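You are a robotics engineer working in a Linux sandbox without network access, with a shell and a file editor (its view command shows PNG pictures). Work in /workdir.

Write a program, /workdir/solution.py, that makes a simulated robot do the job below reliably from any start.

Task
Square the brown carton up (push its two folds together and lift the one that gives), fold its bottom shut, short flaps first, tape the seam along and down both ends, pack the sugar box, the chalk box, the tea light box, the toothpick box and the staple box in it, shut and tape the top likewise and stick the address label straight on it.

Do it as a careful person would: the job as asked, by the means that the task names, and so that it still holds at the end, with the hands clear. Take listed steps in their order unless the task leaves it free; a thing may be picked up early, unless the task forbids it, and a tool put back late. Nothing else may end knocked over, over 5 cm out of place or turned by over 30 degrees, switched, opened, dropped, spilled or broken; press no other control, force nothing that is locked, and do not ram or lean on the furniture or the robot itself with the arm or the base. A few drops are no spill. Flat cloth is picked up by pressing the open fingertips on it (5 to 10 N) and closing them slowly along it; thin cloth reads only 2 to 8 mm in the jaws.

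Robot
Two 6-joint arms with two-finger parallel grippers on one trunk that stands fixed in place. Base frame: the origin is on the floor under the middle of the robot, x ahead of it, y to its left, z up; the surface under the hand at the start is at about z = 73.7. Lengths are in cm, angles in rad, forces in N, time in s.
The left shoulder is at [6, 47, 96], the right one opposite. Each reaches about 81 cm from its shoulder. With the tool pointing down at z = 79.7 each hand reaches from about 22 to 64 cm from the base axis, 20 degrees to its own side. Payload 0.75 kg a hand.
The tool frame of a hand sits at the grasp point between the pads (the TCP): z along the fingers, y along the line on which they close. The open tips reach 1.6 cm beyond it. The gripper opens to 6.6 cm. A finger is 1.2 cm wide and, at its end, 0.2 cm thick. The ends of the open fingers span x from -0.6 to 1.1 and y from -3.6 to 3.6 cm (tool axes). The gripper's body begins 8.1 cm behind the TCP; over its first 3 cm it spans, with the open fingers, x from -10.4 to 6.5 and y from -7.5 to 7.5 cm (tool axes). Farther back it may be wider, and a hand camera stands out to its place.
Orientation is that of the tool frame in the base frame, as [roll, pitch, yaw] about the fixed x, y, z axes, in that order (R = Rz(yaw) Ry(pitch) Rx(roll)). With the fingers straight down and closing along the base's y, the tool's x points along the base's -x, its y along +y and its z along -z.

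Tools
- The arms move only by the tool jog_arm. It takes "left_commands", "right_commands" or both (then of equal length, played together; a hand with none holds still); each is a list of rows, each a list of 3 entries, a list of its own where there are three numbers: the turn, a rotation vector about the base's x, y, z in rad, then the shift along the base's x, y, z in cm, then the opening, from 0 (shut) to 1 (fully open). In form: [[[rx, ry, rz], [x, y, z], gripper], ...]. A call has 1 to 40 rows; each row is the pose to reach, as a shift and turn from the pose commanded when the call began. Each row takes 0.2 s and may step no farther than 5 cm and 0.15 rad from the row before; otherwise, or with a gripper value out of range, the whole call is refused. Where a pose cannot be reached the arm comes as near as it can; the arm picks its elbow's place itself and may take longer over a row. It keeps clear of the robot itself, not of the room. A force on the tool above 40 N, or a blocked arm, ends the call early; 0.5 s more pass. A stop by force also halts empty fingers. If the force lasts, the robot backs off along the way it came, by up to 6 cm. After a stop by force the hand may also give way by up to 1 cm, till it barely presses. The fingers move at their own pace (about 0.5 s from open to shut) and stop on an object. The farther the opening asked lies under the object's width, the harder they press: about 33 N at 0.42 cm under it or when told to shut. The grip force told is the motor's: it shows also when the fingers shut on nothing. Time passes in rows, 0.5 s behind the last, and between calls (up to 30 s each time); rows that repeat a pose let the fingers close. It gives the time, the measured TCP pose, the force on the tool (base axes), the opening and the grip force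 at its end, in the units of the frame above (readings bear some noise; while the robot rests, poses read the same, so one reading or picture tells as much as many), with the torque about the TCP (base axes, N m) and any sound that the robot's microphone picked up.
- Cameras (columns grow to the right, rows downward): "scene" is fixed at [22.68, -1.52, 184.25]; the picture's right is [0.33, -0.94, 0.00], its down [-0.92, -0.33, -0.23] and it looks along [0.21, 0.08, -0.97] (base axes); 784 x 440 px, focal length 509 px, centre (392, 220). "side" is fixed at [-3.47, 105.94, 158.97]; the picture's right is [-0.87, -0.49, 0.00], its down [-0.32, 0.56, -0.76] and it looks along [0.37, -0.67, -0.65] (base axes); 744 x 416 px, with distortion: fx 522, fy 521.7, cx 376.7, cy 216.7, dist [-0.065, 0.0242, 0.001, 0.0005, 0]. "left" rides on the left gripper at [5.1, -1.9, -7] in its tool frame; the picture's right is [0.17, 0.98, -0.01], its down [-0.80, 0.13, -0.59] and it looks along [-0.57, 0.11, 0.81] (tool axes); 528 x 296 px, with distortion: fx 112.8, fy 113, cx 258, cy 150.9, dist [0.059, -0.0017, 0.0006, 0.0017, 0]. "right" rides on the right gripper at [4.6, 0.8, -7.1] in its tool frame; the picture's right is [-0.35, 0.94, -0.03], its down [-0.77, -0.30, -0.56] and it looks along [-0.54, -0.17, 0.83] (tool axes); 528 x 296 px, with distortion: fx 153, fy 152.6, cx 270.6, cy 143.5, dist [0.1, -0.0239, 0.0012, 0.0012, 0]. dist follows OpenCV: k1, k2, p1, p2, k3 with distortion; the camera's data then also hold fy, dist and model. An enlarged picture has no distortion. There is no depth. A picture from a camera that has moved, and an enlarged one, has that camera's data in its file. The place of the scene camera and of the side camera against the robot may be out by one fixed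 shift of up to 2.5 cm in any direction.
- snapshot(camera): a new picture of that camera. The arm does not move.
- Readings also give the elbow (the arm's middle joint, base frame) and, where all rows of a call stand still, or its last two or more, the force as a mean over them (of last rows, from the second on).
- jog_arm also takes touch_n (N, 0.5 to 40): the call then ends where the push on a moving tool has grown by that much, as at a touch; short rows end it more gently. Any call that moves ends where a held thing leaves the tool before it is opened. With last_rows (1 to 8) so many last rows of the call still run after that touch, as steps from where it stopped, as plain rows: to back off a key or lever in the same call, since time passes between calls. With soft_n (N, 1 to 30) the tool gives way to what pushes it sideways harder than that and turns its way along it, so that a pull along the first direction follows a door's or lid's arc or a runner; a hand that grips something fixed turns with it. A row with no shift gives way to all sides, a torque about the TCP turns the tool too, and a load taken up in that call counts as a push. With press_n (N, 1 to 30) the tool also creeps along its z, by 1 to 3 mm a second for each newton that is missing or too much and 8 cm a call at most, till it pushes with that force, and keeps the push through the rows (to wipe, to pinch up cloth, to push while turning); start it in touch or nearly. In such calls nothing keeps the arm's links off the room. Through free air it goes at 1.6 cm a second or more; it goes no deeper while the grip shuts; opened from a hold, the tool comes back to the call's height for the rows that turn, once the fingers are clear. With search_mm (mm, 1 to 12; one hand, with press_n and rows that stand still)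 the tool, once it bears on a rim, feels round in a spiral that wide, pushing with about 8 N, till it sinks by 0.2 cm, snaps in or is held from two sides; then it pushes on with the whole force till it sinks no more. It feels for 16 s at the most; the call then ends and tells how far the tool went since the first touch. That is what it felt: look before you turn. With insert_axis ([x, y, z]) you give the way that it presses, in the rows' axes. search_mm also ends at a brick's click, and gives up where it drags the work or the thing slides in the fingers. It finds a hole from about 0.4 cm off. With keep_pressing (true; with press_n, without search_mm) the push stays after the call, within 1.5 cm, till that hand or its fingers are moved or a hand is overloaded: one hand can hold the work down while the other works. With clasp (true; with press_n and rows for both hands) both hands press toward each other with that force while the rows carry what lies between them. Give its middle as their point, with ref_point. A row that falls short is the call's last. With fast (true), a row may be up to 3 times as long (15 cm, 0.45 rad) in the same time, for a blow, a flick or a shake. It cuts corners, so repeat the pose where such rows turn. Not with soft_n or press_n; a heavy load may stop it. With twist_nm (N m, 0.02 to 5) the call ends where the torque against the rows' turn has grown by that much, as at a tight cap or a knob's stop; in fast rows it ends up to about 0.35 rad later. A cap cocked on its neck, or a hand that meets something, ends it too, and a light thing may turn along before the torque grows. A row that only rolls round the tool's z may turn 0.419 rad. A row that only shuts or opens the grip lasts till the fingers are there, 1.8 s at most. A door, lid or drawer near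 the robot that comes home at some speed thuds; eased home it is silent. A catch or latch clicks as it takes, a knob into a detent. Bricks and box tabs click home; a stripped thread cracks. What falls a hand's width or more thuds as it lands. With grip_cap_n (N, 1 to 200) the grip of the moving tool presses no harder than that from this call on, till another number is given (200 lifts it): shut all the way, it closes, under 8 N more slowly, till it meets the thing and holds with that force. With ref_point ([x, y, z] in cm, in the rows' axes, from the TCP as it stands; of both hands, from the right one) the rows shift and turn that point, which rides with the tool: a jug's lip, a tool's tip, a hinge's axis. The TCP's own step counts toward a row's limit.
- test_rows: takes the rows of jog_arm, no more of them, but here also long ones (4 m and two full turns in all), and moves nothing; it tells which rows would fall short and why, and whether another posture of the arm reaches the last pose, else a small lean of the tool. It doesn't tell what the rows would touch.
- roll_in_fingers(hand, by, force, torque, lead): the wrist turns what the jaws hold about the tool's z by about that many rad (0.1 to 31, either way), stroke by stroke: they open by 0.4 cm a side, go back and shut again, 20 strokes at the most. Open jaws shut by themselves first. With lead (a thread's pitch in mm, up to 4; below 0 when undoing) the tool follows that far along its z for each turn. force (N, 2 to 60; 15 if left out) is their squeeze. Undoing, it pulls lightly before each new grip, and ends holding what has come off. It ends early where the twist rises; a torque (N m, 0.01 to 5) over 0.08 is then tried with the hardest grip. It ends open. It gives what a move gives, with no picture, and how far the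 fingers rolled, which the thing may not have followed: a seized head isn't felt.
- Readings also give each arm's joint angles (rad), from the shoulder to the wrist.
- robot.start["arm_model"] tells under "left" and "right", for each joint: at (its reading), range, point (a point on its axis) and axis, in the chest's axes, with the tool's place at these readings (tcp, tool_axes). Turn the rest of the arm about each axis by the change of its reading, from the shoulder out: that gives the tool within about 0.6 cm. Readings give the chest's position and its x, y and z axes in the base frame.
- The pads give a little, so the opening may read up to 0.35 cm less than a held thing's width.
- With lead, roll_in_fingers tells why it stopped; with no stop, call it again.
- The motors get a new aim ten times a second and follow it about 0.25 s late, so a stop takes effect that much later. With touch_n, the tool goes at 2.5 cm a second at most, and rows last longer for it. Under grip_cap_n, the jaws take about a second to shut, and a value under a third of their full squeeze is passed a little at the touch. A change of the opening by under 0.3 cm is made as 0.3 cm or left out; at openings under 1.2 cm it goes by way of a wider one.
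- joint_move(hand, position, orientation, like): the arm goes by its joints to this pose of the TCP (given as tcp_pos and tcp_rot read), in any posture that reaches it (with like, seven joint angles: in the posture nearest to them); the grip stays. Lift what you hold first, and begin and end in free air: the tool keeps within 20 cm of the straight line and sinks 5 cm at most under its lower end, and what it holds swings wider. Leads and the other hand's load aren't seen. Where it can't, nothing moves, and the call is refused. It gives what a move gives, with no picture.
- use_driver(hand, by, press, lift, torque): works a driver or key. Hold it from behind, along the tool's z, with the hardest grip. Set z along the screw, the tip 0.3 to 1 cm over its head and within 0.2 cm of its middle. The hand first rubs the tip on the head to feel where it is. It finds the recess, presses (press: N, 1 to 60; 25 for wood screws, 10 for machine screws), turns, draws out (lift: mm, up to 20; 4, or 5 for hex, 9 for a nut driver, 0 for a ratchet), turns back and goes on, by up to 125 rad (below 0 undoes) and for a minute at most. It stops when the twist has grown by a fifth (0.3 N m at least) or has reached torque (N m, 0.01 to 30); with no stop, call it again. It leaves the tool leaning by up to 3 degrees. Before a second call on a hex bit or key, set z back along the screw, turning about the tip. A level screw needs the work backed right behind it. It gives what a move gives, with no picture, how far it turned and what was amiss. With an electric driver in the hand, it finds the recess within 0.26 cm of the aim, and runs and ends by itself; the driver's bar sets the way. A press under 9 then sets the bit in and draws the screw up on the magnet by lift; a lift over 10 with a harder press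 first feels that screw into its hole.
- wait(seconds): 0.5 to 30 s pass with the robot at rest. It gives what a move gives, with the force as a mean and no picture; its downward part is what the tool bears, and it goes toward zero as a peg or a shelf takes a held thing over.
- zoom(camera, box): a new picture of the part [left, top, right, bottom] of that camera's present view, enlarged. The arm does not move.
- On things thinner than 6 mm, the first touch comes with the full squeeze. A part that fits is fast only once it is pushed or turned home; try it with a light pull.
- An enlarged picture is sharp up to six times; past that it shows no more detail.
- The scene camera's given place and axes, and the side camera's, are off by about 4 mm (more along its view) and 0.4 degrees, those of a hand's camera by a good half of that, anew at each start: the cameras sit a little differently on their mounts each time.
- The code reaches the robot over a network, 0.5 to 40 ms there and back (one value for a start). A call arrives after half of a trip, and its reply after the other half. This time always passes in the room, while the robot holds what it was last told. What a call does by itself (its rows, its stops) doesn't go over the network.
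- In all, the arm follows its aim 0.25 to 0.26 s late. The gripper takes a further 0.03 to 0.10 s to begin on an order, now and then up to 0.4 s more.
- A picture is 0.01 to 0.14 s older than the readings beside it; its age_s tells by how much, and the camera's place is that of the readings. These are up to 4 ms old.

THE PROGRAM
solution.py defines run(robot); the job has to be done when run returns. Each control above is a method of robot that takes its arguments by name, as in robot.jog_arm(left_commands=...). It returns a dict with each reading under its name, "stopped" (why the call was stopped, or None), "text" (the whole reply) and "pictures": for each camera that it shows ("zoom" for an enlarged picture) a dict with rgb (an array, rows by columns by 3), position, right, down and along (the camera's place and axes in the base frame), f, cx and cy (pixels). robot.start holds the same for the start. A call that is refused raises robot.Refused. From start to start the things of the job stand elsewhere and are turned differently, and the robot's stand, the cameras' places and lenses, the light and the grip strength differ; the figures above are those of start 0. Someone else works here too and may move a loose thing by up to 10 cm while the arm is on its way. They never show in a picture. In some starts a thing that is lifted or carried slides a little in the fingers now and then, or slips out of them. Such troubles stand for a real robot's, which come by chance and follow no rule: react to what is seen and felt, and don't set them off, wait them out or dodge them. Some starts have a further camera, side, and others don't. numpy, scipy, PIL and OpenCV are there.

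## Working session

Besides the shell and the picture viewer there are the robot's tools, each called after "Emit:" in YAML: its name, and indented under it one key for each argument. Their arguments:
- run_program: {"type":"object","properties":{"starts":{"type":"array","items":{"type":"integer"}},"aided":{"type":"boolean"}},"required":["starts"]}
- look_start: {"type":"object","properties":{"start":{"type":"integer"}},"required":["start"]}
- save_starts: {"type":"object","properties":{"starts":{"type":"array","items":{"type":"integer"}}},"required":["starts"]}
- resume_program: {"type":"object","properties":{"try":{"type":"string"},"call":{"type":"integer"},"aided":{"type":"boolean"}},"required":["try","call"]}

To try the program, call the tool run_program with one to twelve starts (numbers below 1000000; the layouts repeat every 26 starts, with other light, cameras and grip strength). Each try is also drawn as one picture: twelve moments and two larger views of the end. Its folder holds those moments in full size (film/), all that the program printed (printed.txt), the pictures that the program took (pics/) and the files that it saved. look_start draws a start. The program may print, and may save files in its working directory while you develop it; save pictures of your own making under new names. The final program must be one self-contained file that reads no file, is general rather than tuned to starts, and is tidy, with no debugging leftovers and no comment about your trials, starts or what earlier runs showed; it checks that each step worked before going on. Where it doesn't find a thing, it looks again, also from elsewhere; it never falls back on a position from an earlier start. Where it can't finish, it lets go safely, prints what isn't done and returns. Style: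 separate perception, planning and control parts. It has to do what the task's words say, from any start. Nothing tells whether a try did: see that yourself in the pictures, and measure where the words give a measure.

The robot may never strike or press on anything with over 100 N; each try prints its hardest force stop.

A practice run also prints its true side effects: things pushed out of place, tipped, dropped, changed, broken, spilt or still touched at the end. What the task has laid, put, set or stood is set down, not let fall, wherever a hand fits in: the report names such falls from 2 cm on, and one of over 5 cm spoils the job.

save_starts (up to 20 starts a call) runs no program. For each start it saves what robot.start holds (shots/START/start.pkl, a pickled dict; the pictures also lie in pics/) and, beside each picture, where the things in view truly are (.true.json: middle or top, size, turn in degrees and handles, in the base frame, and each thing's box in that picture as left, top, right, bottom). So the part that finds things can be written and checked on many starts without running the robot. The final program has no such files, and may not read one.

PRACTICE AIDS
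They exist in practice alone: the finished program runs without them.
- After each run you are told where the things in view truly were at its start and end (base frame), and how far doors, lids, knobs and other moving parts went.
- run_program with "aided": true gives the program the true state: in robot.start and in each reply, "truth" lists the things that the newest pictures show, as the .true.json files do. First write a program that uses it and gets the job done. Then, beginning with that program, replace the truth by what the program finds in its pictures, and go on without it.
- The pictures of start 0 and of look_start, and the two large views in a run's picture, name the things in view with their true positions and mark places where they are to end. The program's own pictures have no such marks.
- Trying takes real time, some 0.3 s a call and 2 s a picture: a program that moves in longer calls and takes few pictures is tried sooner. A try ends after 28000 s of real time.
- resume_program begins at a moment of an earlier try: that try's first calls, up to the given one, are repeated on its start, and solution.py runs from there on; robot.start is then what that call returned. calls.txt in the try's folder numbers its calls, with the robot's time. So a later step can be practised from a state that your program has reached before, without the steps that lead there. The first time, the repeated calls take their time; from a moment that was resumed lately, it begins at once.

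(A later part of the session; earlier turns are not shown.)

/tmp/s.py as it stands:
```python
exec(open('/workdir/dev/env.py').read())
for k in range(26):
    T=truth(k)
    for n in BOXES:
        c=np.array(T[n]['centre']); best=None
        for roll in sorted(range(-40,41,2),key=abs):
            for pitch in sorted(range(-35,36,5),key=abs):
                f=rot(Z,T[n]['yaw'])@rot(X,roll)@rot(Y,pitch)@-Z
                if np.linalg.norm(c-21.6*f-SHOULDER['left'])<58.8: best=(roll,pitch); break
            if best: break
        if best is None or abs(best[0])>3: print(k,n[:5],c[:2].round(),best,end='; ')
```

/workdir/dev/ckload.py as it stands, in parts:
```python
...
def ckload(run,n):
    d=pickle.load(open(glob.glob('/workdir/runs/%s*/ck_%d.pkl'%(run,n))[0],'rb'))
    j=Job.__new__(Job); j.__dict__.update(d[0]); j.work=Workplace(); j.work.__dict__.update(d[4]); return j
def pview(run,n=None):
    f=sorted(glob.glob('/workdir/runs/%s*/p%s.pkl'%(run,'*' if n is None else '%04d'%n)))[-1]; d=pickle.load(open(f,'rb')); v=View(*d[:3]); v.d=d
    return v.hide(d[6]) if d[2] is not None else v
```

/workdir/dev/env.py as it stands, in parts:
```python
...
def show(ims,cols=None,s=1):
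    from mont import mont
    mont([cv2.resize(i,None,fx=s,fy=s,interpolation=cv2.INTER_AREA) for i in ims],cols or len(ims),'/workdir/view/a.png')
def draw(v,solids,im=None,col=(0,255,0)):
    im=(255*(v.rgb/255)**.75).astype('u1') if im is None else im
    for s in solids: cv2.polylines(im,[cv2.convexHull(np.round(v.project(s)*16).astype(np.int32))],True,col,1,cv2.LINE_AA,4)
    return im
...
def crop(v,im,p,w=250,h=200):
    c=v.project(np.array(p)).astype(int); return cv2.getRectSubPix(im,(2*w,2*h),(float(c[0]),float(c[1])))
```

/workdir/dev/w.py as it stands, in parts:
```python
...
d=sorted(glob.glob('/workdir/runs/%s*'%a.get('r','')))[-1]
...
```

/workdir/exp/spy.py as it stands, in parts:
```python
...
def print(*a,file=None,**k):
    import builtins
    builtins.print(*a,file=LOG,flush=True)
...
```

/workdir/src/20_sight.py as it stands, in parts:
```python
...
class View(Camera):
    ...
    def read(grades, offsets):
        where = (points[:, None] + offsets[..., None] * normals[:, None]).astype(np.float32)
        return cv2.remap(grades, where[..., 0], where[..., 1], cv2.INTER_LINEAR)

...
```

```bash
cd /workdir && cat src/20_sight.py
```

```text
HUES = {"red": (-14, 14), "orange": (17, 36), "yellow": (35, 60), "green": (85, 160), "blue": (200, 240)}


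def ramp(values, low, high):
    return np.clip((values - low) / (high - low), 0, 1).astype(np.float32)


class Camera:
    def __init__(self, picture, correction):
        self.position = apply(correction, picture["position"])
        self.axes = np.array([picture["right"], picture["down"], picture["along"]]) @ correction[:3, :3].T
        self.focal, self.centre = picture["f"], np.array([picture["cx"], picture["cy"]]) - 0.5

    def project(self, points):
        seen = (np.asarray(points) - self.position) @ self.axes.T
        return self.centre + self.focal * seen[..., :2] / np.maximum(seen[..., 2:], 1)

    def on_level(self, pixels, z):
        """The points at a height that show at these pixels."""
        rays = (np.asarray(pixels) - self.centre) / self.focal @ self.axes[:2] + self.axes[2]
        return self.position + rays * (z - self.position[2]) / rays[..., 2:]


class View(Camera):
    """A picture with its camera, each pixel graded by how much it looks like each colour of the workplace."""

    def __init__(self, picture, correction=pose(), grey=None):
        super().__init__(picture, correction)
        self.rgb = cv2.GaussianBlur(picture["rgb"].astype(np.float32), (0, 0), 0.7)
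        self.shape = self.rgb.shape[:2]
        self.open = picture["rgb"].any(axis=2).astype(np.float32)
        self.grey = self.table_grey() if grey is None else grey
        hue, depth, light = cv2.split(cv2.cvtColor(self.rgb / self.grey, cv2.COLOR_RGB2HSV))

        def tint(low, high, least, strength=depth):
            return ramp(np.abs(wrap(hue - (low + high) / 2)), (high - low) / 2 + 3, (high - low) / 2 - 1) \
                * ramp(strength, least - 0.06, least + 0.06) * ramp(light, 0.2, 0.35)

        pale, under_glare = ramp(depth, 0.29, 0.19), depth * np.maximum(light, 1)
        self.light = light
        self.tinge = {name: tint(*span, 0.22, under_glare) for name, span in HUES.items()}
        self.colour = {"red": tint(*HUES["red"], 0.35, under_glare), "amber": tint(17, 58, 0.54), "brown": tint(19, 44, 0.25, under_glare),
                       "white": pale * ramp(light, 1.2, 1.45), "dark": ramp(depth, 0.35, 0.25) * ramp(light, 0.75, 0.6),
                       "table": pale * ramp(light, 0.6, 0.78) * ramp(light, 1.45, 1.2)}

    def table_grey(self):
        """The colour of the table top, which fills most of the space in front of the robot."""
        points = np.array([[x, y, 74.0] for x in range(28, 70) for y in range(-55, 55)])
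        points = points[(points - self.position) @ self.axes[2] > 1]
        points = points[np.linalg.norm(points - self.position, axis=1) < 15 + 2 * (self.position[2] - 74)]
        columns, rows = self.project(points).round().astype(int).T
        shown = (columns >= 0) & (columns < self.shape[1]) & (rows >= 0) & (rows < self.shape[0])
        pixels = self.rgb[rows[shown], columns[shown]] if shown.sum() > 30 else self.rgb.reshape(-1, 3)
        depth = np.ptp(pixels, axis=1) / (pixels.max(axis=1) + 1)
        pixels = pixels[depth <= max(0.25, np.percentile(depth, 10))] + 0.5
        light = pixels.mean(axis=1)
        grey = np.median(pixels[(light >= np.percentile(light, 40)) & (light <= np.percentile(light, 80))], axis=0)
        for _ in range(2):
            off = np.maximum(np.ptp(pixels / grey, axis=1) / 0.2, np.abs((pixels / grey).mean(axis=1) - 1) / 0.3)
            grey = np.median(pixels[off <= max(1, off.min())], axis=0)
        return grey

    def paint(self, solids):
        """The pixels that convex solids cover."""
        mask = np.zeros(self.shape, np.uint8)
        for solid in solids:
            cv2.fillConvexPoly(mask, cv2.convexHull(np.round(self.project(solid) * 16).astype(np.int32)), 1, shift=4)
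        return mask

    def hide(self, solids, margin=0.7):
        """Marks what lies behind these solids as unseen."""
        self.open = self.open * (1 - self.paint([(solid[:, None] + block(*[margin] * 3)).reshape(-1, 3) for solid in solids]))
        return self

    def share(self, grades, solids):
        return cv2.mean(grades, self.paint(solids))[0]

    def total(self, grades, solids):
        mask = self.paint(solids)
        return cv2.mean(grades, mask)[0] * cv2.countNonZero(mask)

    def plan(self, grades, z):
        """The grades as seen straight from above, on the cells of the table plan."""
        pixels = self.project(np.dstack([PLAN, np.full(PLAN.shape[:2], z)])).astype(np.float32)
        return cv2.remap(grades, pixels[..., 0], pixels[..., 1], cv2.INTER_LINEAR)


CELL = 0.25
PLAN = np.dstack(np.meshgrid(np.arange(10, 90, CELL), np.arange(-80, 80, CELL)))


def outline_mask(solids, origin=PLAN[0, 0], shape=PLAN.shape[:2]):
    """The cells of a plan that convex solids cover."""
    mask = np.zeros(shape, np.uint8)
    for solid in solids:
        cv2.fillConvexPoly(mask, cv2.convexHull(np.round((solid[:, :2] - origin) / CELL * 16).astype(np.int32)), 1, shift=4)
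    return mask


def stencil(solids, yaw):
    """The turned outline of solids round the middle cell of a small plan."""
    cells = int(np.linalg.norm(np.vstack(solids)[:, :2], axis=1).max() / CELL) + 2
    turned = [solid @ rz(np.radians(yaw)).T for solid in solids]
    return outline_mask(turned, -cells * CELL, (2 * cells + 1,) * 2).astype(np.float32)


def coverage(plan, solids, yaw):
    """For each cell, the mean of a plan under the solids if they stood there."""
    kernel = stencil(solids, yaw)
    return cv2.filter2D(plan, -1, kernel / kernel.sum(), borderType=cv2.BORDER_CONSTANT)


def search(parts, yaws):
    """The match, place and yaw at which all parts of a thing, each a plan of its colour and solids, match best."""
    found = []
    for yaw in yaws:
        match = np.prod([np.maximum(coverage(plan, solids, yaw), 0) for plan, solids in parts], axis=0)
        cell = np.unravel_index(match.argmax(), match.shape)
        found.append((match[cell] ** (1 / len(parts)), *PLAN[cell], yaw))
    return max(found)


def climb(score, start, steps, rounds=2):
    """The numbers near the start that give the highest score."""
    best, steps = np.array(start, float), np.array(steps, float)
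    for lap in range(rounds):
        simplex = np.vstack([np.zeros(len(best)), np.eye(len(best)) * (-0.5) ** lap])
        best = best + steps * optimize.minimize(lambda u: -score(*(best + u * steps)), simplex[0], method="Nelder-Mead",
                                                options={"initial_simplex": simplex, "xatol": 0.03, "fatol": np.inf}).x
    return best


def trace(view, own, other, solids, reach):
    """Finds the edge between two grades along the outline of solids, within so many cm.

    Returns a function that tells, for the same solids placed elsewhere, by how many cm their outline misses it.
    """
    corners, first, samples, normals = np.vstack(solids), 0, [], []
    pixels, mask, each = view.project(corners), view.paint(solids), np.eye(len(corners))
    for solid in solids:
        hull = first + cv2.convexHull(view.project(solid).astype(np.float32), returnPoints=False)[:, 0]
        for a, b in zip(hull, np.roll(hull, -1)):
            count = int(np.linalg.norm(corners[b] - corners[a]) / 0.5 + 0.5)
            samples += [each[a] + (each[b] - each[a]) * (i + 0.5) / count for i in range(count)]
            normals += [unit((pixels[b] - pixels[a])[::-1] * [1, -1])] * count
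        first += len(solid)
    samples, normals, steps = np.array(samples), np.array(normals), np.linspace(-1.3, 1.3, 53)
    points, scale = view.project(samples @ corners), view.focal / np.maximum((samples @ corners - view.position) @ view.axes[2], 1)
    span = np.maximum(reach * scale, 5)

    def read(grades, offsets):
        where = (points[:, None] + offsets[..., None] * normals[:, None]).astype(np.float32)
        return cv2.remap(grades, where[..., 0], where[..., 1], cv2.INTER_LINEAR)

    inside, outside = (read(grades, span[:, None] * steps) * read(view.open, span[:, None] * steps) for grades in (own, other))
    step = ndimage.uniform_filter1d(inside, 6)[:, 3:-9] * ndimage.uniform_filter1d(outside, 6)[:, 10:-2]
    best = (step * (1 - 0.3 * np.abs(steps[6:-6]))).argmax(axis=1)
    sure = (step.max(axis=1) > 0.3) & (read(mask, np.full((len(points), 1), 1.6))[:, 0] == 0)
    edge = points + (span * steps[6:-6][best])[:, None] * normals
    return lambda placed: (np.sum((view.project(samples @ np.vstack(placed)) - edge) * normals, axis=1) / scale)[sure]


def align(sightings, spread, reaches=(2.0, 1.0, 0.5)):
    """The numbers, each likely within its spread, for which outlines best follow the edges in the pictures.

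    Each sighting is a view, the grades of a thing and of its background, and a function from the numbers to solids.
    Also returns how many cm of outline agree.
    """
    numbers, spread = np.zeros(len(spread)), np.asarray(spread, float)
    for reach in reaches:
        traces = [(trace(view, own, other, model(*numbers), reach), model) for view, own, other, model in sightings]

        def misses(trial):
            return np.concatenate([miss(model(*trial)) for miss, model in traces])

        def costs(trial):
            miss = misses(trial) / (0.3 * reach)
            return np.concatenate([np.sign(miss) * np.sqrt(np.log1p(miss ** 2)), 2 * trial / spread])

        numbers = optimize.least_squares(costs, numbers, x_scale=spread, xtol=1e-3, ftol=1e-4).x
    return numbers, 0.5 * np.sum(np.abs(misses(numbers)) < 0.25)


def rim(x, y, width):
    """Four strips along the inside of a rectangle's edge."""
    return [block((s * x, s * (x - width)), y, 0) for s in (1, -1)] + [block(x, (s * y, s * (y - width)), 0) for s in (1, -1)]


def find_box(view, name, table, top):
    """The pose of a box on the part of the plan marked in top: a white panel in a frame of the box's colour."""
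    (length, width, height), colour = BOXES[name]
    own, white = (view.plan(grades, table + height) * top for grades in (view.tinge[colour], view.colour["white"]))
    match, x, y, yaw = search([(own, rim(length / 2, width / 2, 0.5)), (white, [block(length / 2 - 0.8, width / 2 - 0.8, 0)]),
                               (1 - np.maximum(own, white), rim(length / 2 + 2, width / 2 + 2, 1))], range(0, 180, 10))
    return fit_box(view, name, place(x, y, table + height / 2, yaw)) if match > 0.42 else None


def fit_box(view, name, guess):
    own = view.tinge[BOXES[name][1]]
    grades, corners = 2 * own + 1.5 * view.colour["white"] + view.colour["dark"] - 1, box_corners(name)

    def T(x, y, yaw):
        return pose(guess[:3, 3] + [x, y, 0], rz(np.radians(yaw)) @ guess[:3, :3])

    found = T(*climb(lambda *p: view.total(grades, [apply(T(*p), corners)]), [0, 0, 0], [0.6, 0.6, 6]))
    return found if view.share(own, [apply(found, corners)]) > 0.08 and view.share(grades, [apply(found, corners)]) > 0.2 else None


def find_flat_carton(view, table, depth=0.001):
    plan = view.plan(view.colour["brown"] * (1 - view.colour["amber"]) * ramp(view.light, 0.6, 0.8), table + 1)
    match, x, y, yaw = search([(plan, [FLAT_CARTON]), (1 - plan, rim(15, 20.5, 2))], range(-90, 90, 5))
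    return fit_flat_carton(view, place(x, y, table, yaw), depth) if match > 0.7 else None


def card_sighting(view, model):
    return view, view.colour["brown"], (1 - view.colour["brown"]) * ramp(view.light, 0.45, 0.65), model


def fit_flat_carton(view, guess, depth):
    """The flat carton's pose. Its size in the picture may tell its distance to be off by about depth."""
    ray = unit(guess[:3, 3] - view.position)

    def T(x, y, yaw, farther):
        return pose(farther * ray) @ guess @ place(x, y, 0, yaw)

    found, agreed = align([card_sighting(view, lambda *p: moved(T(*p), FLAT_LAYERS))], [3, 3, 8, depth])
    return T(*found) if agreed > 50 else None


def fit_carton(view, guess, shape, spread=()):
    """The pose of the opened carton near a guess, and the further numbers that its shape takes. None if it isn't there."""
    rest, grades = [0] * len(spread), (2 * view.colour["brown"] - view.colour["amber"] - 1) * view.open
    solids = shape(*rest)
    x, y, yaw = climb(lambda x, y, yaw: view.total(grades, moved(guess @ place(x, y, 0, yaw), solids)), [0, 0, 0], [3, 3, 8], 1)
    guess = guess @ place(x, y, 0, yaw)
    sighting = card_sighting(view, lambda x, y, yaw, *more: moved(guess @ place(x, y, 0, yaw), shape(*more)))
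    (x, y, yaw, *more), agreed = align([sighting], [2, 2, 6, *spread])
    found = guess @ place(x, y, 0, yaw)
    filled = view.total((view.colour["brown"] - 4 * view.colour["table"] * (1 - view.colour["brown"])) * view.open, moved(found, shape(*more))) > 0
    return (found, more) if agreed > 25 and filled else None


def fit_arm(hand, looks, flat):
    """The errors of an arm's joint zeros, base and camera mount, from its postures and views of the flat carton."""
    def errors(*p):
        return np.radians(p[:6]), pose(SHOULDER[hand]) @ nudged(*p[6:12]) @ pose(-SHOULDER[hand]), nudged(*p[12:])

    def model(q):
        def solids(*p):
            zero, base, mount = errors(*p)
            return moved(forward(hand, q)[0] @ inv(base @ forward(hand, q + zero)[0] @ mount) @ flat, FLAT_LAYERS)
        return solids

    spread = [1.5, 1.5, 1.5, 4, 2, 4] + [2] * 3 + [0.5] * 3 + [0.2] * 3 + [0.3] * 3
    found, agreed = align([card_sighting(view, model(q)) for q, view in looks], spread, (5, 3, 1.5, 0.7, 0.5))
    return errors(*found) if agreed > 45 * len(looks) else None


def find_gun(view, table):
    red, amber = (view.plan(view.colour[kind], table + 5) for kind in ("red", "amber"))
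    match, x, y, yaw = search([(red, [GUN_HANDLE]), (red, [GUN_HUB]), (np.maximum(red, amber), [GUN_ROLL])], range(-180, 180, 6))
    return fit_lying_gun(view, place(x, y, table + GUN_HEIGHT, yaw)) if match > 0.6 else None


def gun_match(view):
    """A function that tells how well the picture shows the tape gun at a pose."""
    red = 2 * view.colour["red"] + view.colour["dark"] - 1
    roll = red + 2 * view.colour["amber"]
    return lambda T: 2 * view.total(red, [apply(T, GUN_HANDLE)]) + view.total(roll, [apply(T, GUN_ROLL)])


def fit_lying_gun(view, guess):
    match, middle = gun_match(view), pose([9, 0, 0])

    def T(x, y, yaw):
        return guess @ middle @ place(x, y, 0, yaw) @ inv(middle)

    found = T(*climb(lambda *p: match(T(*p)), [0, 0, 0], [0.6, 0.6, 4]))
    return found if view.share(view.colour["red"], moved(found, [GUN_HANDLE, GUN_HUB])) > 0.6 else None


def fit_held_gun(view, tool, hold):
    """The tool's pose in the frame of the gun, which may have swung and slid in the fingers. None if it isn't seen."""
    red = (2 * view.colour["red"] - 0.7) * view.open
    tape = red + (2 * view.colour["amber"] + 0.3 * view.colour["brown"]) * view.open
    per_cm = view.focal / np.linalg.norm(tool[:3, 3] - view.position)

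    def held(swing, twist, along, deeper):
        return pose(hold[:3, 3] + [0.7 * along, 0, 0.3 * deeper], rot(Y, 12 * swing) @ rot(Z, twist) @ hold[:3, :3])

    def match(*slip):
        gun = tool @ inv(held(*slip))
        plated = apply(inv(gun), view.position)[2] < 0
        shown = 1 - plated * view.paint([apply(gun, GUN_PLATE)])
        return (view.total(red, [apply(gun, GUN_HANDLE)]) + view.total(tape * shown, moved(gun, [GUN_ROLL, GUN_ROLLER]))) / per_cm ** 2

    start = max(([swing, 0, 0, 0] for swing in np.arange(-3, 2.1, 0.5)), key=lambda slip: match(*slip))
    slip = climb(lambda *slip: match(*slip) - 0.5 * np.dot(slip, slip), start, [0.3, 0.5, 0.5, 0.5])
    return held(*slip) if match(*slip) > 20 else None


def find_label(view, table):
    white, dark = (view.plan(view.colour[kind], table + LABEL_HEIGHT) for kind in ("white", "dark"))
    beside = [block((-2, 7), (4.3 * s, 5.8 * s), 0) for s in (1, -1)] + [block((6.2, 7.3), 5, 0)]
    match, x, y, yaw = search([(white, [LABEL]), (dark, beside)], range(-84, 90, 6))
    return fit_label(view, place(x, y, table + LABEL_HEIGHT, yaw)) if match > 0.55 else None


def fit_label(view, guess):
    grades = 2 * view.colour["white"] - 0.7
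    x, y, yaw = climb(lambda x, y, yaw: view.total(grades, [apply(guess @ place(x, y, 0, yaw), LABEL)]), [0, 0, 0], [0.6, 0.6, 4])
    found = guess @ place(x, y, 0, yaw)
    return found if view.share(view.colour["white"], [apply(found, LABEL)]) > 0.4 else None


def largest_patch(mask):
    parts = ndimage.label(cv2.morphologyEx(mask.astype(np.uint8), cv2.MORPH_OPEN, np.ones((7, 7))))[0]
    return PLAN[parts == np.bincount(parts[parts > 0], minlength=2)[1:].argmax() + 1]


def find_table(view, table):
    """The cells of the plan that lie on the table top."""
    return outline_mask([largest_patch((view.plan(view.colour["table"] * (view.light > 0.75), table) > 0.5) & (PLAN[..., 0] > 18))])


def find_sign(view, table, top):
    """A block over the instruction sign, if one stands at the back of the table."""
    white = ndimage.binary_fill_holes(view.plan(view.colour["white"], table) * top * (PLAN[..., 0] > 55) > 0.3)
    cells = largest_patch(white).astype(np.float32)
    if len(cells) * CELL ** 2 < 80:
        return []
    yaw = wrap(cv2.minAreaRect(cells)[2], 90)
    back, along = (cells @ rz(np.radians(yaw))[:2, :2]).T
    foot = along[back < back.min() + 3]
    return [apply(place(0, 0, table, yaw) @ pose(back.min() * X, rot(Y, 22)), block((0, 8), (foot.min(), foot.max()), (0, 26)))]


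class Sight:
    """Takes the pictures."""

    def __init__(self, robot, arms):
        self.robot, self.arms, self.picture, self.correction = robot, arms, robot.start["pictures"]["scene"], pose()
        self.grey = View(self.picture).grey
        self.frames = both(lambda hand: [0, 0, *robot.start["pictures"][hand]["rgb"].shape[1::-1]])

    def from_hand(self, hand):
        return View(self.robot.zoom(camera=hand, box=self.frames[hand])["pictures"]["zoom"], self.arms.camera_correction(hand))

    def look(self, points, margin=5.0, detail=0.12):
        """A scene view of the points and a margin, with so many cm to a pixel at most, pieced together if need be."""
        camera, size = Camera(self.picture, self.correction), np.array(self.picture["rgb"].shape[1::-1])
        points = np.vstack(points)
        per_cm, pixels = camera.focal / np.linalg.norm(points.mean(axis=0) - camera.position), camera.project(points)
        low = np.clip(pixels.min(axis=0) - margin * per_cm, 0, size - 20)
        high = np.clip(pixels.max(axis=0) + margin * per_cm, low + 20, size)
        scale = np.clip(max(1 / (per_cm * detail), np.min(size / (high - low + 5))), 1, 6)
        tile, extent = np.round(size / scale), tuple(np.ceil((high - low) * scale).astype(int).tolist())
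        centre = (camera.centre + 0.5 - low) * scale
        whole = dict(self.picture, rgb=np.zeros((*extent[::-1], 3), np.uint8), f=camera.focal * scale, cx=centre[0], cy=centre[1])
        counts = np.ceil((high - low) / (tile - 3)).astype(int)
        for index in np.ndindex(*counts):
            corner = np.clip(np.round(low + (high - low) * (np.array(index) + 0.5) / counts - tile / 2), 0, size - tile)
            part = self.robot.zoom(camera="scene", box=[int(edge) for edge in (*corner, *(corner + tile))])["pictures"]["zoom"]
            k = whole["f"] / part["f"]
            onto = [[k, 0, whole["cx"] - 0.5 - k * (part["cx"] - 0.5)], [0, k, whole["cy"] - 0.5 - k * (part["cy"] - 0.5)]]
            cv2.warpAffine(np.ascontiguousarray(part["rgb"]), np.array(onto), extent, whole["rgb"], borderMode=cv2.BORDER_TRANSPARENT)
        return View(whole, self.correction, self.grey).hide(self.arms.solids())
```

```bash
cd /workdir && cat src/30_plan.py src/33_plan_label.py
```

```text
DOWN = tool_axes(-Z, X)
TUCKED = np.array([-0.35, 1.7])  # shoulder and elbow with the hand held high and near
LIFTING_TORQUE, HOLDING_TORQUE, SINKING_TORQUE = 10.5, 11.0, 11.3  # N m at the shoulder


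class Workplace:
    """What is known of the things on the table."""

    def __init__(self):
        self.table, self.top, self.sign, self.feeder, self.carton = None, None, [], [], []
        self.boxes, self.gun, self.label = {}, None, None

    def solids(self, *without):
        if self.table is None:
            return [PLATFORM, block((15, 100), 90, (60, 83))]
        parts = {name: [apply(T, box_corners(name))] for name, T in self.boxes.items()}
        parts.update(table=[block((15, 100), 90, (self.table - 5, self.table))], platform=[PLATFORM], sign=self.sign,
                     feeder=self.feeder, carton=self.carton, gun=[] if self.gun is None else moved(self.gun, GUN_BLOCKS))
        return [solid for name, solids in parts.items() if name not in without for solid in solids]

    def bears(self, solids):
        return not (outline_mask(solids) > self.top).any()


def lattice(solids, spacing=1.8):
    """Points that fill six-sided solids."""
    points = []
    for solid in solids:
        grid = solid.reshape(2, 2, 2, 3)
        for axis in range(3):
            a, b = np.moveaxis(grid, axis, 0)
            grid = np.linspace(a, b, int(np.linalg.norm(b - a, axis=-1).max() / spacing) + 2, axis=axis)
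        points.append(grid.reshape(-1, 3))
    return np.vstack(points)


def distance(points, blocks):
    """The least distance from points to blocks, below zero inside of them."""
    least = np.inf
    for corners in blocks:
        edges = corners[[4, 2, 1]] - corners[0]
        out = np.abs((points - corners.mean(axis=0)) @ unit(edges).T) - np.linalg.norm(edges, axis=1) / 2
        least = min(least, np.min(np.linalg.norm(np.maximum(out, 0), axis=1) + np.minimum(out.max(axis=1), 0)))
    return least


@lru_cache(maxsize=None)
def hand_points(gap):
    return lattice(hand_solids(gap))


def clearance(poses, gap, blocks, load=()):
    points = np.vstack([hand_points(gap), *load])
    return distance(np.vstack([apply(T, points) for T in poses]), blocks)


def off_platform(T, gap, pivot):
    """A pose tilted about a point of the tool, if need be, till the hand is clear of the robot's platform."""
    tilted = (at(apply(T, pivot), rot(Y, angle) @ T[:3, :3], pivot) for angle in range(13))
    return next((T for T in tilted if clearance([T], gap, [PLATFORM]) > 0.4), T)


def reachable(hand, poses, burden=(0.0, TIP), margin=0.08, torque=LIFTING_TORQUE):
    return best_margin(hand, poses) > margin and all(shoulder_torque(hand, inverse(hand, T), burden) < torque for T in poses)


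def handy(hand, T):
    """Whether a pose is well within reach."""
    return reachable(hand, [T]) and inverse(hand, T)[2] > 0.6


def first(options, missing):
    for option in options:
        return option
    raise Halt(missing)


def joint_steps(hand, corners):
    """Postures, a row's step apart, along straight lines through the joints' space."""
    steps, legs = [corners[0]], []
    for a, b in zip(corners, corners[1:]):
        if a[4] * b[4] < 0:  # the other joints rest while the wrist passes through straight
            straight, bend = a + (b - a) * a[4] / (a[4] - b[4]), 0.15 * np.sign(a[4]) * np.eye(6)[4]
            legs += [(a, straight + bend), (straight + bend, straight - bend)]
            a = straight - bend
        legs.append((a, b))
    for a, b in legs:
        eighths = [forward(hand, q)[0] for q in np.linspace(a, b, 9)]
        rows = max(np.abs(b - a).max() / 0.16, 8 * max(travel_time(A, B, 20, 32) for A, B in zip(eighths, eighths[1:])) / 0.2)
        steps += list(np.linspace(a, b, int(np.ceil(rows)) + 1)[1:])
    return steps


def route(hand, start, path, gap, blocks, load=()):
    """Postures that lead clear of the blocks to the beginning of a path, in a posture that can follow it."""
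    if best_margin(hand, path) == -np.inf:
        raise Halt(f"the {hand} hand cannot reach {path[-1][:3, 3].round()}")
    goal = max(postures(hand, path[0]), key=lambda q: joint_margins(hand, path, q).clip(max=0.15).sum() + 0.01 * (q[4] * start[4] > 0))
    ways = []
    for tuck in (0, 0.12, 0.25, 0.5, 1):
        steps = joint_steps(hand, [start, *(np.r_[q[0], q[1:3] + tuck * (TUCKED - q[1:3]), q[3:]] for q in (start, goal)), goal])
        poses = [forward(hand, q)[0] for q in steps]
        rooms = [clearance([T], gap, blocks, load) for T in poses]
        needs = [min(4, *(rooms[end] - 0.3 + 0.25 * apart(T, poses[end]) for end in (0, -1))) for T in poses]
        ways.append((min(np.subtract(rooms, needs)), steps))
        if ways[-1][0] >= 0:
            break
    return max(ways, key=lambda way: way[0])[1]


def way_out(hand, T, gap, blocks):
    """A short path back along the fingers and up into free air."""
    paths = [[backed(T, back), raised(backed(T, back), up)] for up, back in product((2, 7, 12, 17), (5, 2, 0))]
    paths = [path for path in paths if best_margin(hand, path) > -0.03 and clearance(path, gap, [PLATFORM]) > 0]
    return max(paths, key=lambda path: min(2, clearance(path[1:], gap, blocks)), default=[T])


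def parked(hand):
    return at([10, SIDE[hand] * 76, 106], tool_axes(-Z, SIDE[hand] * Y))


def viewpoints(hand, target, blocks, count=8):
    """Poses, as unlike one another as may be, from which a hand's camera sees a target."""
    options = []
    for bearing, tilt, span, roll in product(range(0, 360, 45), (22, 48), (17, 28), range(0, 360, 45)):
        R = rot(Z, bearing) @ rot(Y, tilt) @ DOWN @ rot(Z, roll)
        T = pose(target - span * R[:, 2], R @ rot(Y, 12))
        q = inverse(hand, T)
        if q is not None and joint_margins(hand, [T], q).min() > 0.25 and np.abs(q[3:]).max() < 2 and clearance([T], FULL_OPENING, blocks) > 6:
            options.append((q * [3, 2, 2, 1, 1.5, 0.5], T))
    chosen = [first(options, f"the {hand} hand has no view of the carton")]
    while len(chosen) < count:
        chosen.append(max(options, key=lambda option: min(np.linalg.norm(option[0] - q) for q, _ in chosen)))
    return [T for _, T in sorted(chosen, key=lambda option: option[0][5])]


def backed(T, by):
    return T @ pose(-by * Z)


def raised(T, by):
    return pose(by * Z) @ T


def box_grip(name, along, depth, pitch, roll=0):
    """The tool's pose in a box's frame, holding it across its width."""
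    height = BOXES[name][0][2]
    tips = max(height - depth, 0.55 + 3.3 * abs(sin(roll)) + 0.85 * abs(sin(pitch)))
    return at([along, 0, tips - height / 2], rot(X, roll) @ rot(Y, -pitch) @ DOWN)


def box_grasps(work, name, box, pitches=(0, 15, -15, 30, -30, 42, 52), along=0.0):
    """The ways, best first, in which the left hand can take a box: the tool's pose, and that in the held box's frame."""
    _, width, height = BOXES[name][0]
    for roll, pitch, depth in product((0, 7, -7, 14, -14), pitches, (2.1, 1.4)):
        if (3.3 + width / 2) * abs(sin(roll)) < height - 1.3:
            poses = [box @ place(0, 0, 0, flip) @ box_grip(name, along, depth, pitch, roll) for flip in (0, 180)]
            for T in sorted(poses, key=lambda T: T[:3, 0] @ (T[:3, 3] - SHOULDER["left"])):
                path = [backed(T, 6), T, raised(T, 5)]
                if reachable("left", path) and clearance(path[:2], FULL_OPENING, work.solids(name)) > 0.3:
                    yield T, box_grip(name, along, depth, pitch)


def needed_room(flat):
    """Where the carton and the hands on it need the table free."""
    return [apply(flat, block((-6, 6), (17, 29.5), (0, 10))), apply(pose(flat[2, 3] * Z), block((18, 55), (-20, 17), (0, 10)))]


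def free_spot(work, name, hold, room):
    """The nearest place out of the way where a held box can be set down and later be taken from straight above."""
    box, corners, others = work.boxes[name], box_corners(name), work.solids(name, "table")
    finger_room = [apply(T, block(2.5, 5.2, 2)) for other, T in work.boxes.items() if other != name]
    spots = sorted(product(range(27, 62, 2), range(21, 70, 2)), key=lambda spot: np.linalg.norm(spot - box[:2, 3]))
    points = lattice([corners])
    for (reach, spacing), (x, y), turn in product(((52, 3), (52, 1.2), (60, 1.2)), spots, (0, 30, -30, 60, -60, 90, -90)):
        outward = np.array([x, y]) - SHOULDER["left"][:2]
        spot = place(x, y, box[2, 3], heading(outward) + turn)
        if np.linalg.norm(outward) < reach and np.hypot(x - BENCH[0], y - BENCH[1]) > 24 \
                and all(distance(apply(spot, points), solids) > gap for solids, gap in ((room, 1), (others, spacing), (finger_room, 0))) \
                and work.bears([apply(spot, corners + 1.5 * np.sign(corners))]) \
                and reachable("left", [spot @ hold, backed(spot @ hold, 6)]) and clearance([spot @ hold], FULL_OPENING, others) > 1:
            return spot
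    raise Halt(f"there is no free place for the {name}")


def hooking(pitch):
    """A slanting hand with its fingertips just behind and below an edge."""
    return at([0.9 * np.tan(np.radians(pitch + 16)) + 0.3, 0, -0.9], rot(Y, -pitch) @ DOWN, [1.1, 0, 1.6])


def raking(work, name):
    """A path on which the left fingers reach over a box that lies too far off and draw it nearer."""
    box, (length, width, height) = work.boxes[name], BOXES[name][0]
    outward = heading(box[:3, 3] - SHOULDER["left"])
    sides = sorted(range(0, 360, 90), key=lambda side: abs(wrap(heading(box[:3, 0]) + side - outward)))[:2]
    for margin, side, pitch in product((0.03, 0.0, -0.06), sides, range(20, 60, 5)):
        edge = box @ place(0, 0, height / 2, side) @ pose((width if side % 180 else length) / 2 * X)
        nearer = -unit(edge[:3, 0] + 0.5 * rot(Z, outward) @ X)
        path = [pose(far * nearer + up * Z) @ edge @ hooking(pitch - 1.3 * far) for far, up in ((0, 4), (0, 0), (3, 0), (6, 0), (9, 0), (8, 6))]
        if reachable("left", path, margin=margin, torque=SINKING_TORQUE) and clearance(path[:2], 3.0, work.solids(name, "table")) > 0.3:
            return path
    raise Halt(f"the {name} is out of reach")


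FOLD_FINGER = {"left": TIP, "right": TIP - 3.3 * Y}
FOLD_GAP = {"left": 0.0, "right": FULL_OPENING}


def fold_arc(flat, angle):
    """How far the upper wall has come when the carton is open by an angle."""
    return 2 * HALF_WIDTH * ((1 - cos(angle)) * flat[:3, 1] + sin(angle) * Z)


def centring(flat):
    """The shift that brings the opened carton between the arms."""
    return -np.clip(flat[1, 3] + 7, 0, 12) * flat[:3, 1]


def on_fold(hand, flat, start, angle):
    """The pose of a hand that began at start on its fold, with the carton opened by an angle."""
    late = np.clip((angle - 30) / 60, 0, 1)
    by = min(late, 0.25) * Z if hand == "left" else fold_arc(flat, angle) - 0.52 * Z
    turn = rot(flat[:3, 0], -SIDE[hand] * 16 * min(1, 1.5 * late))
    return at(apply(start, FOLD_FINGER[hand]) + by + late * centring(flat), turn @ start[:3, :3], FOLD_FINGER[hand])


def on_upper_wall(flat):
    """The left hand on the middle of the square carton's upper wall."""
    poses = (flat @ at([0, 8.3, 2 * (HALF_WIDTH + BOARD)], rot(X, -35) @ rot(Y, -pitch) @ DOWN) for pitch in range(0, 51, 5))
    return first((T for T in poses if handy("left", raised(T, 2))), "the opened carton is out of reach")


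def beside_fold(hand, flat):
    """The pose of a hand with its fingertip on the table at its fold of the flat carton."""
    lean = -27 if hand == "left" else 15
    poses = (flat @ at(SIDE[hand] * 17.3 * Y, rot(X, lean) @ rot(Y, -pitch) @ DOWN, FOLD_FINGER[hand]) for pitch in sorted(range(-20, 51, 5), key=abs))
    return first((T for T in poses if all(handy(hand, on_fold(hand, flat, T, angle)) for angle in (2, 45, 90))),
                 f"the carton's {hand} fold is out of reach")


def swung(hand, T, by, held=TIP):
    """A pose turned about the arm's first joint alone, which keeps its height, till a point of the tool has gone so far that way."""
    angle = by @ by / (np.cross(Z, apply(T, held) - SHOULDER[hand]) @ by)
    return pose(SHOULDER[hand], rz(angle)) @ pose(-SHOULDER[hand]) @ T


def off_fold(hand, flat, start):
    """The pose from which a hand comes to its fold: by a swing of the arm, unless the fold lies along that."""
    away = SIDE[hand] * 1.6 * flat[:3, 1]
    swing = swung(hand, start, away, FOLD_FINGER[hand])
    return swing if apart(swing, start) < 4 else pose(away) @ start


def strongest_push(left, right):
    """The force between two fingertips at which a soft first joint gives so far that the robot would take the arm to be blocked."""
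    levers = np.cross(Z, [left - SHOULDER["left"], right - SHOULDER["right"]])
    give = np.minimum(0.118, 6.9 / np.linalg.norm(levers, axis=1))
    return np.min(100 * JOINT_STIFFNESS[0] * give / np.abs(levers @ unit(left - right)))


def fold_starts(flat, gun, room=0.5):
    """Both hands' poses at places on the folds where they can push hard and keep clear of the tape gun; None if it is in the way."""
    places = sorted(product((0, -1.6, 1.6, -3.1, 3.1), repeat=2), key=lambda along: abs(along[0] - along[1]) + abs(sum(along)) / 4)
    forces = [strongest_push(*apply(flat, [[left, 17.8, 0], [right, -17.8, 0]])) for left, right in places]
    for (left, right), force in zip(places, forces):
        if force > min(18, max(forces) - 0.5):
            start = beside_fold("right", flat @ pose(right * X))
            path = [raised(off_fold("right", flat, start), up) for up in (0, 3, 6)] + [start, raised(start, 3)]
            if clearance(path, FULL_OPENING, moved(gun, GUN_BLOCKS)) > room:
                return {"left": beside_fold("left", flat @ pose(left * X)), "right": start}
    return None


def gun_push(work, flat):
    """A path on which the right fingers push the tape gun away from the carton's fold; None if there is no room."""
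    roll = apply(work.gun, GUN_ROLL.mean(axis=0))
    for far, aside in product(range(2, 12), (0, 20, -20, 40, -40, 60, -60)):
        turn = rot(Z, heading(-flat[:3, 1]) + aside)
        way, goal = turn @ X, pose(far * turn @ X) @ work.gun
        if distance(lattice(moved(goal, GUN_BLOCKS)), work.solids("gun", "table")) > 0.8 and work.bears([apply(goal, GUN_ROLL)]) \
                and fold_starts(flat, goal, 1.3) and free_to_lift(work, goal):
            for lean in (0, 15, 30):
                touch = at(roll - 5.1 * way, rot(np.cross(roll - SHOULDER["right"], Z), lean) @ turn @ DOWN, [-0.6, 0, 1.6])
                behind = pose(-2.5 * way) @ touch
                path = [raised(behind, 6), behind, pose(far * way) @ touch]
                if reachable("right", path):
                    return path
    return None


BENCH = (36.8, 1.0, 45.0)  # x, y and yaw at which both hands can work on the upright carton


def lying(ground, foot=0.0, turned=0, up=0.0):
    """The carton's frame over its place on the table, as it is turned from lying on a long wall to standing."""
    return ground @ pose(((HALF_WIDTH + BOARD) * cos(turned) + foot * sin(turned) + up) * Z, rot(Y, turned - 90))


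def flap_grip(hand, pitch, splay=0.0, along=3.0):
    """A hand holding its short flap, in the carton's frame."""
    s = SIDE[hand]
    return pose([0, s * HALF_LENGTH, SHORT_HINGE], rot(X, -s * splay)) @ at([along, s * BOARD / 2, 4.8], rot(Y, pitch) @ DOWN)


def upending(hand, tube, middle, foot):
    """A hand's path to its short flap of the lying carton, and on till the carton stands over the middle place."""
    for splay in (0, 8, 15, 22):
        turning = [lying(blend(tube, middle, share), foot, 90 * share, 2) @ flap_grip(hand, 38, splay + (15 - splay) * share)
                   for share in np.linspace(0, 1, 7)]
        grip = raised(turning[0], -2)
        approach = [raised(backed(grip, 6), 3), backed(grip, 6), grip]
        if reachable(hand, approach + turning, margin=0.05):
            return approach, turning + [raised(turning[-1], -1.5)]
    raise Halt(f"the lying carton is out of the {hand} hand's reach")


def short_flap_push(hand, angle):
    s, radius = SIDE[hand], np.interp(angle, [25, 70], [5.4, 5.0])
    R = rot(Y, np.interp(angle, [40, 100], [-18, 0])) @ rot(X, -s * np.interp(angle, [0, 40, 90, 135], [12, 20, 20, 6]))
    return at(apply(pose([0, s * HALF_LENGTH, SHORT_HINGE], rot(X, s * angle)), [0, s * BOARD, radius]),
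              R @ tool_axes(-Z, [cos(35), s * sin(35), 0]))


def spanning(x, up):
    """The open right hand with a fingertip on each short flap."""
    return at([x, 0.95, 3.3 + up], rot(Y, np.interp(up, [3, 8], [0, -15])) @ rot(X, 16) @ DOWN)


def far_flap_grip(tilt, angle, back=0.0, up=0.0):
    """The left hand holding the far long flap by its end. As the flap comes down, a tilt keeps the wrist over the platform."""
    corner = pose([BOARD / 2, 7.8, 5.8], rot(Z, np.interp(angle, [0, 30, 75], [6, 0, -tilt * (1 + back / 4)])))
    return pose([HALF_WIDTH, 0, LONG_HINGE + up], rot(Y, -angle)) @ corner @ at(back * Y, tool_axes([0, -cos(15), -sin(15)], -Z))


def near_flap_push(angle):
    lean, radius = np.interp(angle, [-70, -18, 10, 65], [42, 18, 18, 35]), np.interp(angle, [-76, -56], [9.5, 5.6])
    R = rot(Z, -45) @ tool_axes([0, sin(lean), -cos(lean)], -Z)
    return at(apply(pose([-HALF_WIDTH, 8.5, LONG_HINGE], rot(Y, angle)), [-BOARD / 2, 0, radius]), R, [-0.6, -3.3 * np.sign(R[0, 1]), 1.6])


def pivoting(hand, ground, x, z, out, pitch=14, lean=30):
    """A shut hand with its fingertips at an end wall of the carton, which stands over a place on the table."""
    s = SIDE[hand]
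    return ground @ at([x, s * (HALF_LENGTH + BOARD + 0.2 + out), z], rot(Y, -pitch) @ rot(X, -s * lean) @ DOWN)


def bench_room(table):
    """Where the carton is turned over."""
    return [block((18, 55), (-17, 17), (table, table + 10))]


def sliding(work, hand, carton, goal, heights=(-1, 2.5)):
    """A hand's path down to its end wall, in eight steps along with the carton to the goal, and up again."""
    def path(z, pitch, lean):
        steps = [(0, 11, 4), (0, z, 2), *((share, z, -0.4) for share in np.linspace(0, 1, 9)), (1, z, 2), (1, 11, 4)]
        return [pivoting(hand, blend(carton, goal, share), 0, z, out, pitch, lean) for share, z, out in steps]

    paths = (path(z, pitch, lean) for z, lean, pitch in product(heights, (38, 28, 18), (10, 0, 20, 30, -15, 40, 50)))
    return first((path for path in paths if reachable(hand, path) and clearance(path, 0.0, work.solids("carton")) > 1
                  and clearance(path[:2], 0.0, work.carton) > 1), f"the {hand} hand cannot get at the carton's end")


LABEL_BENCH, LABEL_PLACE = (41.0, 6.0, 53.0), place(-3.1, 0, LID, 90)
DROOP = pose([-0.2, 0, -1.4], rot(X, 11) @ rot(Y, 19))  # how the label hangs from its corner


def label_grip(bearing, bracket, pitch=0):
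    """The right hand, in the label's frame, holding the left corner of its free end."""
    return at([np.interp(bearing, [-90, -60], [-4.8, -4.3]), 2.0, 0], rot(Z, bearing) @ tool_axes([cos(pitch), 0, -sin(pitch)], bracket * Y))


def peeling(label, grip):
    """The right hand's path to the label and off the feeder with it."""
    return [raised(backed(label @ grip, 4), 9), backed(label @ grip, 4), label @ grip, label @ pose([-1, 0, 4]) @ grip, raised(label @ grip, 16)]


def label_grips(work, carton):
    """The grip that takes the label, and the same grip with the hand level, which lays it on the carton."""
    blocks, body = work.solids("gun", "carton", "feeder"), [apply(carton, block(8, 11, LID))]
    for pitch, bearing, bracket in product((10, 15, 20), (-60, -75, -90, -45), (1, -1)):
        grip, level = label_grip(bearing, bracket, pitch), label_grip(bearing, bracket)
        taking, laying = peeling(work.label, grip), [raised(backed(carton @ LABEL_PLACE @ level, back), 1.4) for back in (0, 4)]
        if reachable("right", taking) and reachable("right", laying) \
                and min(clearance(taking, 0.0, blocks + body), clearance(laying, 0.0, blocks + work.feeder)) > 1:
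            return grip, level
    raise Halt("the label is out of reach")


def label_room(work, carton, goal):
    """Where the carton and the right hand will pass till the label is on."""
    poses = sliding(work, "right", carton, goal)[1:-1:3] + peeling(work.label, label_grips(work, goal)[0])[1:3]
    return [apply(blend(carton, goal, share), block(9, 12, LID)) for share in (0.3, 0.6, 1)] + [part for T in poses for part in moved(T, hand_solids(3))]


def dabbing(x, up):
    """The left hand over a place along the laid label."""
    return at([x, 0, up], tool_axes([-sin(25), 0, -cos(25)], -X), [-0.6, 0, 1.6])
```

```bash
cd /workdir && cat dev/env.py dev/ckload.py dev/ed.py dev/w.py | cut -c1-250; ls runs/117_start0/p04[4-9]*.pkl runs/117_start0/p05*.pkl; cat > /tmp/a.py <<'E'
exec(open('dev/env.py').read()); exec(open('dev/ckload.py').read())
import glob
for f in sorted(glob.glob('runs/117_start0/p04[4-6]*.pkl')):
    n=int(f[-8:-4]); v=pview('117_start0',n); t=v.d[3]['staple box']; print(n,v.shape,{k:t[k] for k in t if k in('centre','size','yaw','tilt','foot_top_z')})
E
python3 /tmp/a.py
```

```text
import os,sys,glob,pickle,json
sys.path.insert(0,'/workdir/dev'); import geo
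from layouts import truth
from PIL import Image
for f in sorted(glob.glob('/workdir/src/[0-4]*.py')): exec(compile(open(f).read(),f,'exec'))
exec(compile(''.join(open(f).read() for f in sorted(glob.glob('/workdir/src/[5-9]*.py'))),'50_job','exec'))
np.set_printoptions(precision=2,suppress=True,linewidth=200)
G=globals()
def Hrel(rel,al=3): return inv(pose([al,0,0.3],tool_axes([cos(rel),0,-sin(rel)],-X)))
def loadpic(f):
    p=json.load(open(f[:-4]+'.json')); p['rgb']=np.array(Image.open(f).convert('RGB')); return p
def show(ims,cols=None,s=1):
    from mont import mont
    mont([cv2.resize(i,None,fx=s,fy=s,interpolation=cv2.INTER_AREA) for i in ims],cols or len(ims),'/workdir/view/a.png')
def draw(v,solids,im=None,col=(0,255,0)):
    im=(255*(v.rgb/255)**.75).astype('u1') if im is None else im
    for s in solids: cv2.polylines(im,[cv2.convexHull(np.round(v.project(s)*16).astype(np.int32))],True,col,1,cv2.LINE_AA,4)
    return im
os.system('rm -f /workdir/view/a.png')
def crop(v,im,p,w=250,h=200):
    c=v.project(np.array(p)).astype(int); return cv2.getRectSubPix(im,(2*w,2*h),(float(c[0]),float(c[1])))
exec(open('/workdir/dev/env.py').read())
def ckload(run,n):
    d=pickle.load(open(glob.glob('/workdir/runs/%s*/ck_%d.pkl'%(run,n))[0],'rb'))
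    j=Job.__new__(Job); j.__dict__.update(d[0]); j.work=Workplace(); j.work.__dict__.update(d[4]); return j
def pview(run,n=None):
    f=sorted(glob.glob('/workdir/runs/%s*/p%s.pkl'%(run,'*' if n is None else '%04d'%n)))[-1]; d=pickle.load(open(f,'rb')); v=View(*d[:3]); v.d=d
    return v.hide(d[6]) if d[2] is not None else v
import re
def sub(f,*pairs):
    f='/workdir/'+(f if '/' in f else 'src/%s.py'%f); s=open(f).read()
    for a,b in pairs:
        assert a in s,a
        s=s.replace(a,b)
    open(f,'w').write(s)
def redef(f,text):
    """replace (or append) each top-level def or method in text"""
    f='/workdir/'+(f if '/' in f else 'src/%s.py'%f); s=open(f).read(); ind='    ' if text.lstrip('\n').startswith('    ') else ''
    for part in re.split(r'\n(?=%sdef )'%ind,'\n'+text.strip('\n'))[1:]:
        name=re.match(r'\s*def (\w+)',part)[1]; part=part.rstrip('\n')+'\n'
        m=re.search(r'^%sdef %s\(.*\n(?:\n*%s    .*\n)*'%(ind,name,ind),s,re.M)
        s=s[:m.start()]+part+s[m.end():] if m else s+('\n' if ind else '\n\n')+part
    open(f,'w').write(s)
def undef(f,*names):
    f='/workdir/'+(f if '/' in f else 'src/%s.py'%f); s=open(f).read()
    for name in names:
        m=re.search(r'\n+^( *)def %s\(.*\n(?:\n*\1    .*\n)*'%name,s,re.M); s=s[:m.start()]+'\n'+s[m.end():]
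    open(f,'w').write(s)
import sys,glob
from PIL import Image,ImageDraw
a=dict(x.split('=') for x in sys.argv[1:] if '=' in x); H=int(a.get('h',300)); W=int(a.get('w',1200))
d=sorted(glob.glob('/workdir/runs/%s*'%a.get('r','')))[-1]
fs=[f for p in sys.argv[1:] if '=' not in p for f in sorted(glob.glob(d+'/'+p))]; x=y=0; o=Image.new('RGB',(W,3000)); mx=0
for f in fs:
    m=Image.open(f).convert('RGB'); m=m.resize((m.width*H//m.height,H),Image.LANCZOS); ImageDraw.Draw(m).text((2,2),f.split('/')[-1][:-4],fill='yellow')
    if x+m.width>W: x=0; y+=H
    o.paste(m,(x,y)); x+=m.width; mx=max(mx,x)
o.crop((0,0,mx,y+H)).save('/workdir/view/a.png')
runs/117_start0/p0440.pkl
runs/117_start0/p0441.pkl
runs/117_start0/p0443.pkl
runs/117_start0/p0459.pkl
runs/117_start0/p0460.pkl
runs/117_start0/p0464.pkl
runs/117_start0/p0477.pkl
runs/117_start0/p0478.pkl
runs/117_start0/p0481.pkl
runs/117_start0/p0494.pkl
runs/117_start0/p0495.pkl
runs/117_start0/p0500.pkl
runs/117_start0/p0513.pkl
runs/117_start0/p0514.pkl
runs/117_start0/p0517.pkl
440 (927, 1517) {'centre': [33.5, 50.5, 75.0], 'size': [6.6, 4.0, 2.6], 'yaw': -70.0, 'tilt': 0, 'foot_top_z': [73.7, 76.3]}
441 (431, 421) {'centre': [33.5, 50.5, 75.0], 'size': [6.6, 4.0, 2.6], 'yaw': -70.0, 'tilt': 0, 'foot_top_z': [73.7, 76.3]}
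443 (296, 528) {'centre': [33.5, 50.5, 75.0], 'size': [6.6, 4.0, 2.6], 'yaw': -70.0, 'tilt': 0, 'foot_top_z': [73.7, 76.3]}
459 (927, 1517) {'centre': [48.6, 54.2, 75.7], 'size': [6.6, 4.0, 2.6], 'yaw': 20.0, 'tilt': 90, 'foot_top_z': [73.7, 77.7]}
460 (431, 421) {'centre': [48.6, 54.2, 75.7], 'size': [6.6, 4.0, 2.6], 'yaw': 20.0, 'tilt': 90, 'foot_top_z': [73.7, 77.7]}
464 (296, 528) {'centre': [48.6, 54.2, 75.7], 'size': [6.6, 4.0, 2.6], 'yaw': 20.0, 'tilt': 90, 'foot_top_z': [73.7, 77.7]}
```

```bash
cd /workdir && cat > /tmp/a.py <<'E'
exec(open('dev/ckload.py').read())
ims=[]
for n in (440,459,443,464):
    v=pview('117_start0',n); t=v.d[3]['staple box']; c=crop(v,draw(v,[]),t['centre'],70,60); ims.append(cv2.resize(c,None,fx=2,fy=2,interpolation=cv2.INTER_CUBIC))
for r,a,b,nm in (('117_start0',383,400,'sugar box'),('117_start21',417,430,'sugar box')):
  for f in sorted(glob.glob('runs/%s/p0*.pkl'%r)):
    n=int(f[-8:-4])
    if a<n<b:
        v=pview(r,n); t=v.d[3][nm]; print(r,n,v.shape,{k:t[k] for k in t if k in('centre','yaw','tilt')}); ims.append(cv2.resize(crop(v,draw(v,[]),t['centre'],70,60),None,fx=2,fy=2)); break
show(ims,3)
E
python3 /tmp/a.py
```

```text
117_start0 394 (927, 1517) {'centre': [42.1, 49.1, 75.5], 'yaw': 93.0, 'tilt': 0}
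117_start21 426 (846, 1485) {'centre': [54.6, 31.9, 75.7], 'yaw': 132.0, 'tilt': 0}
```

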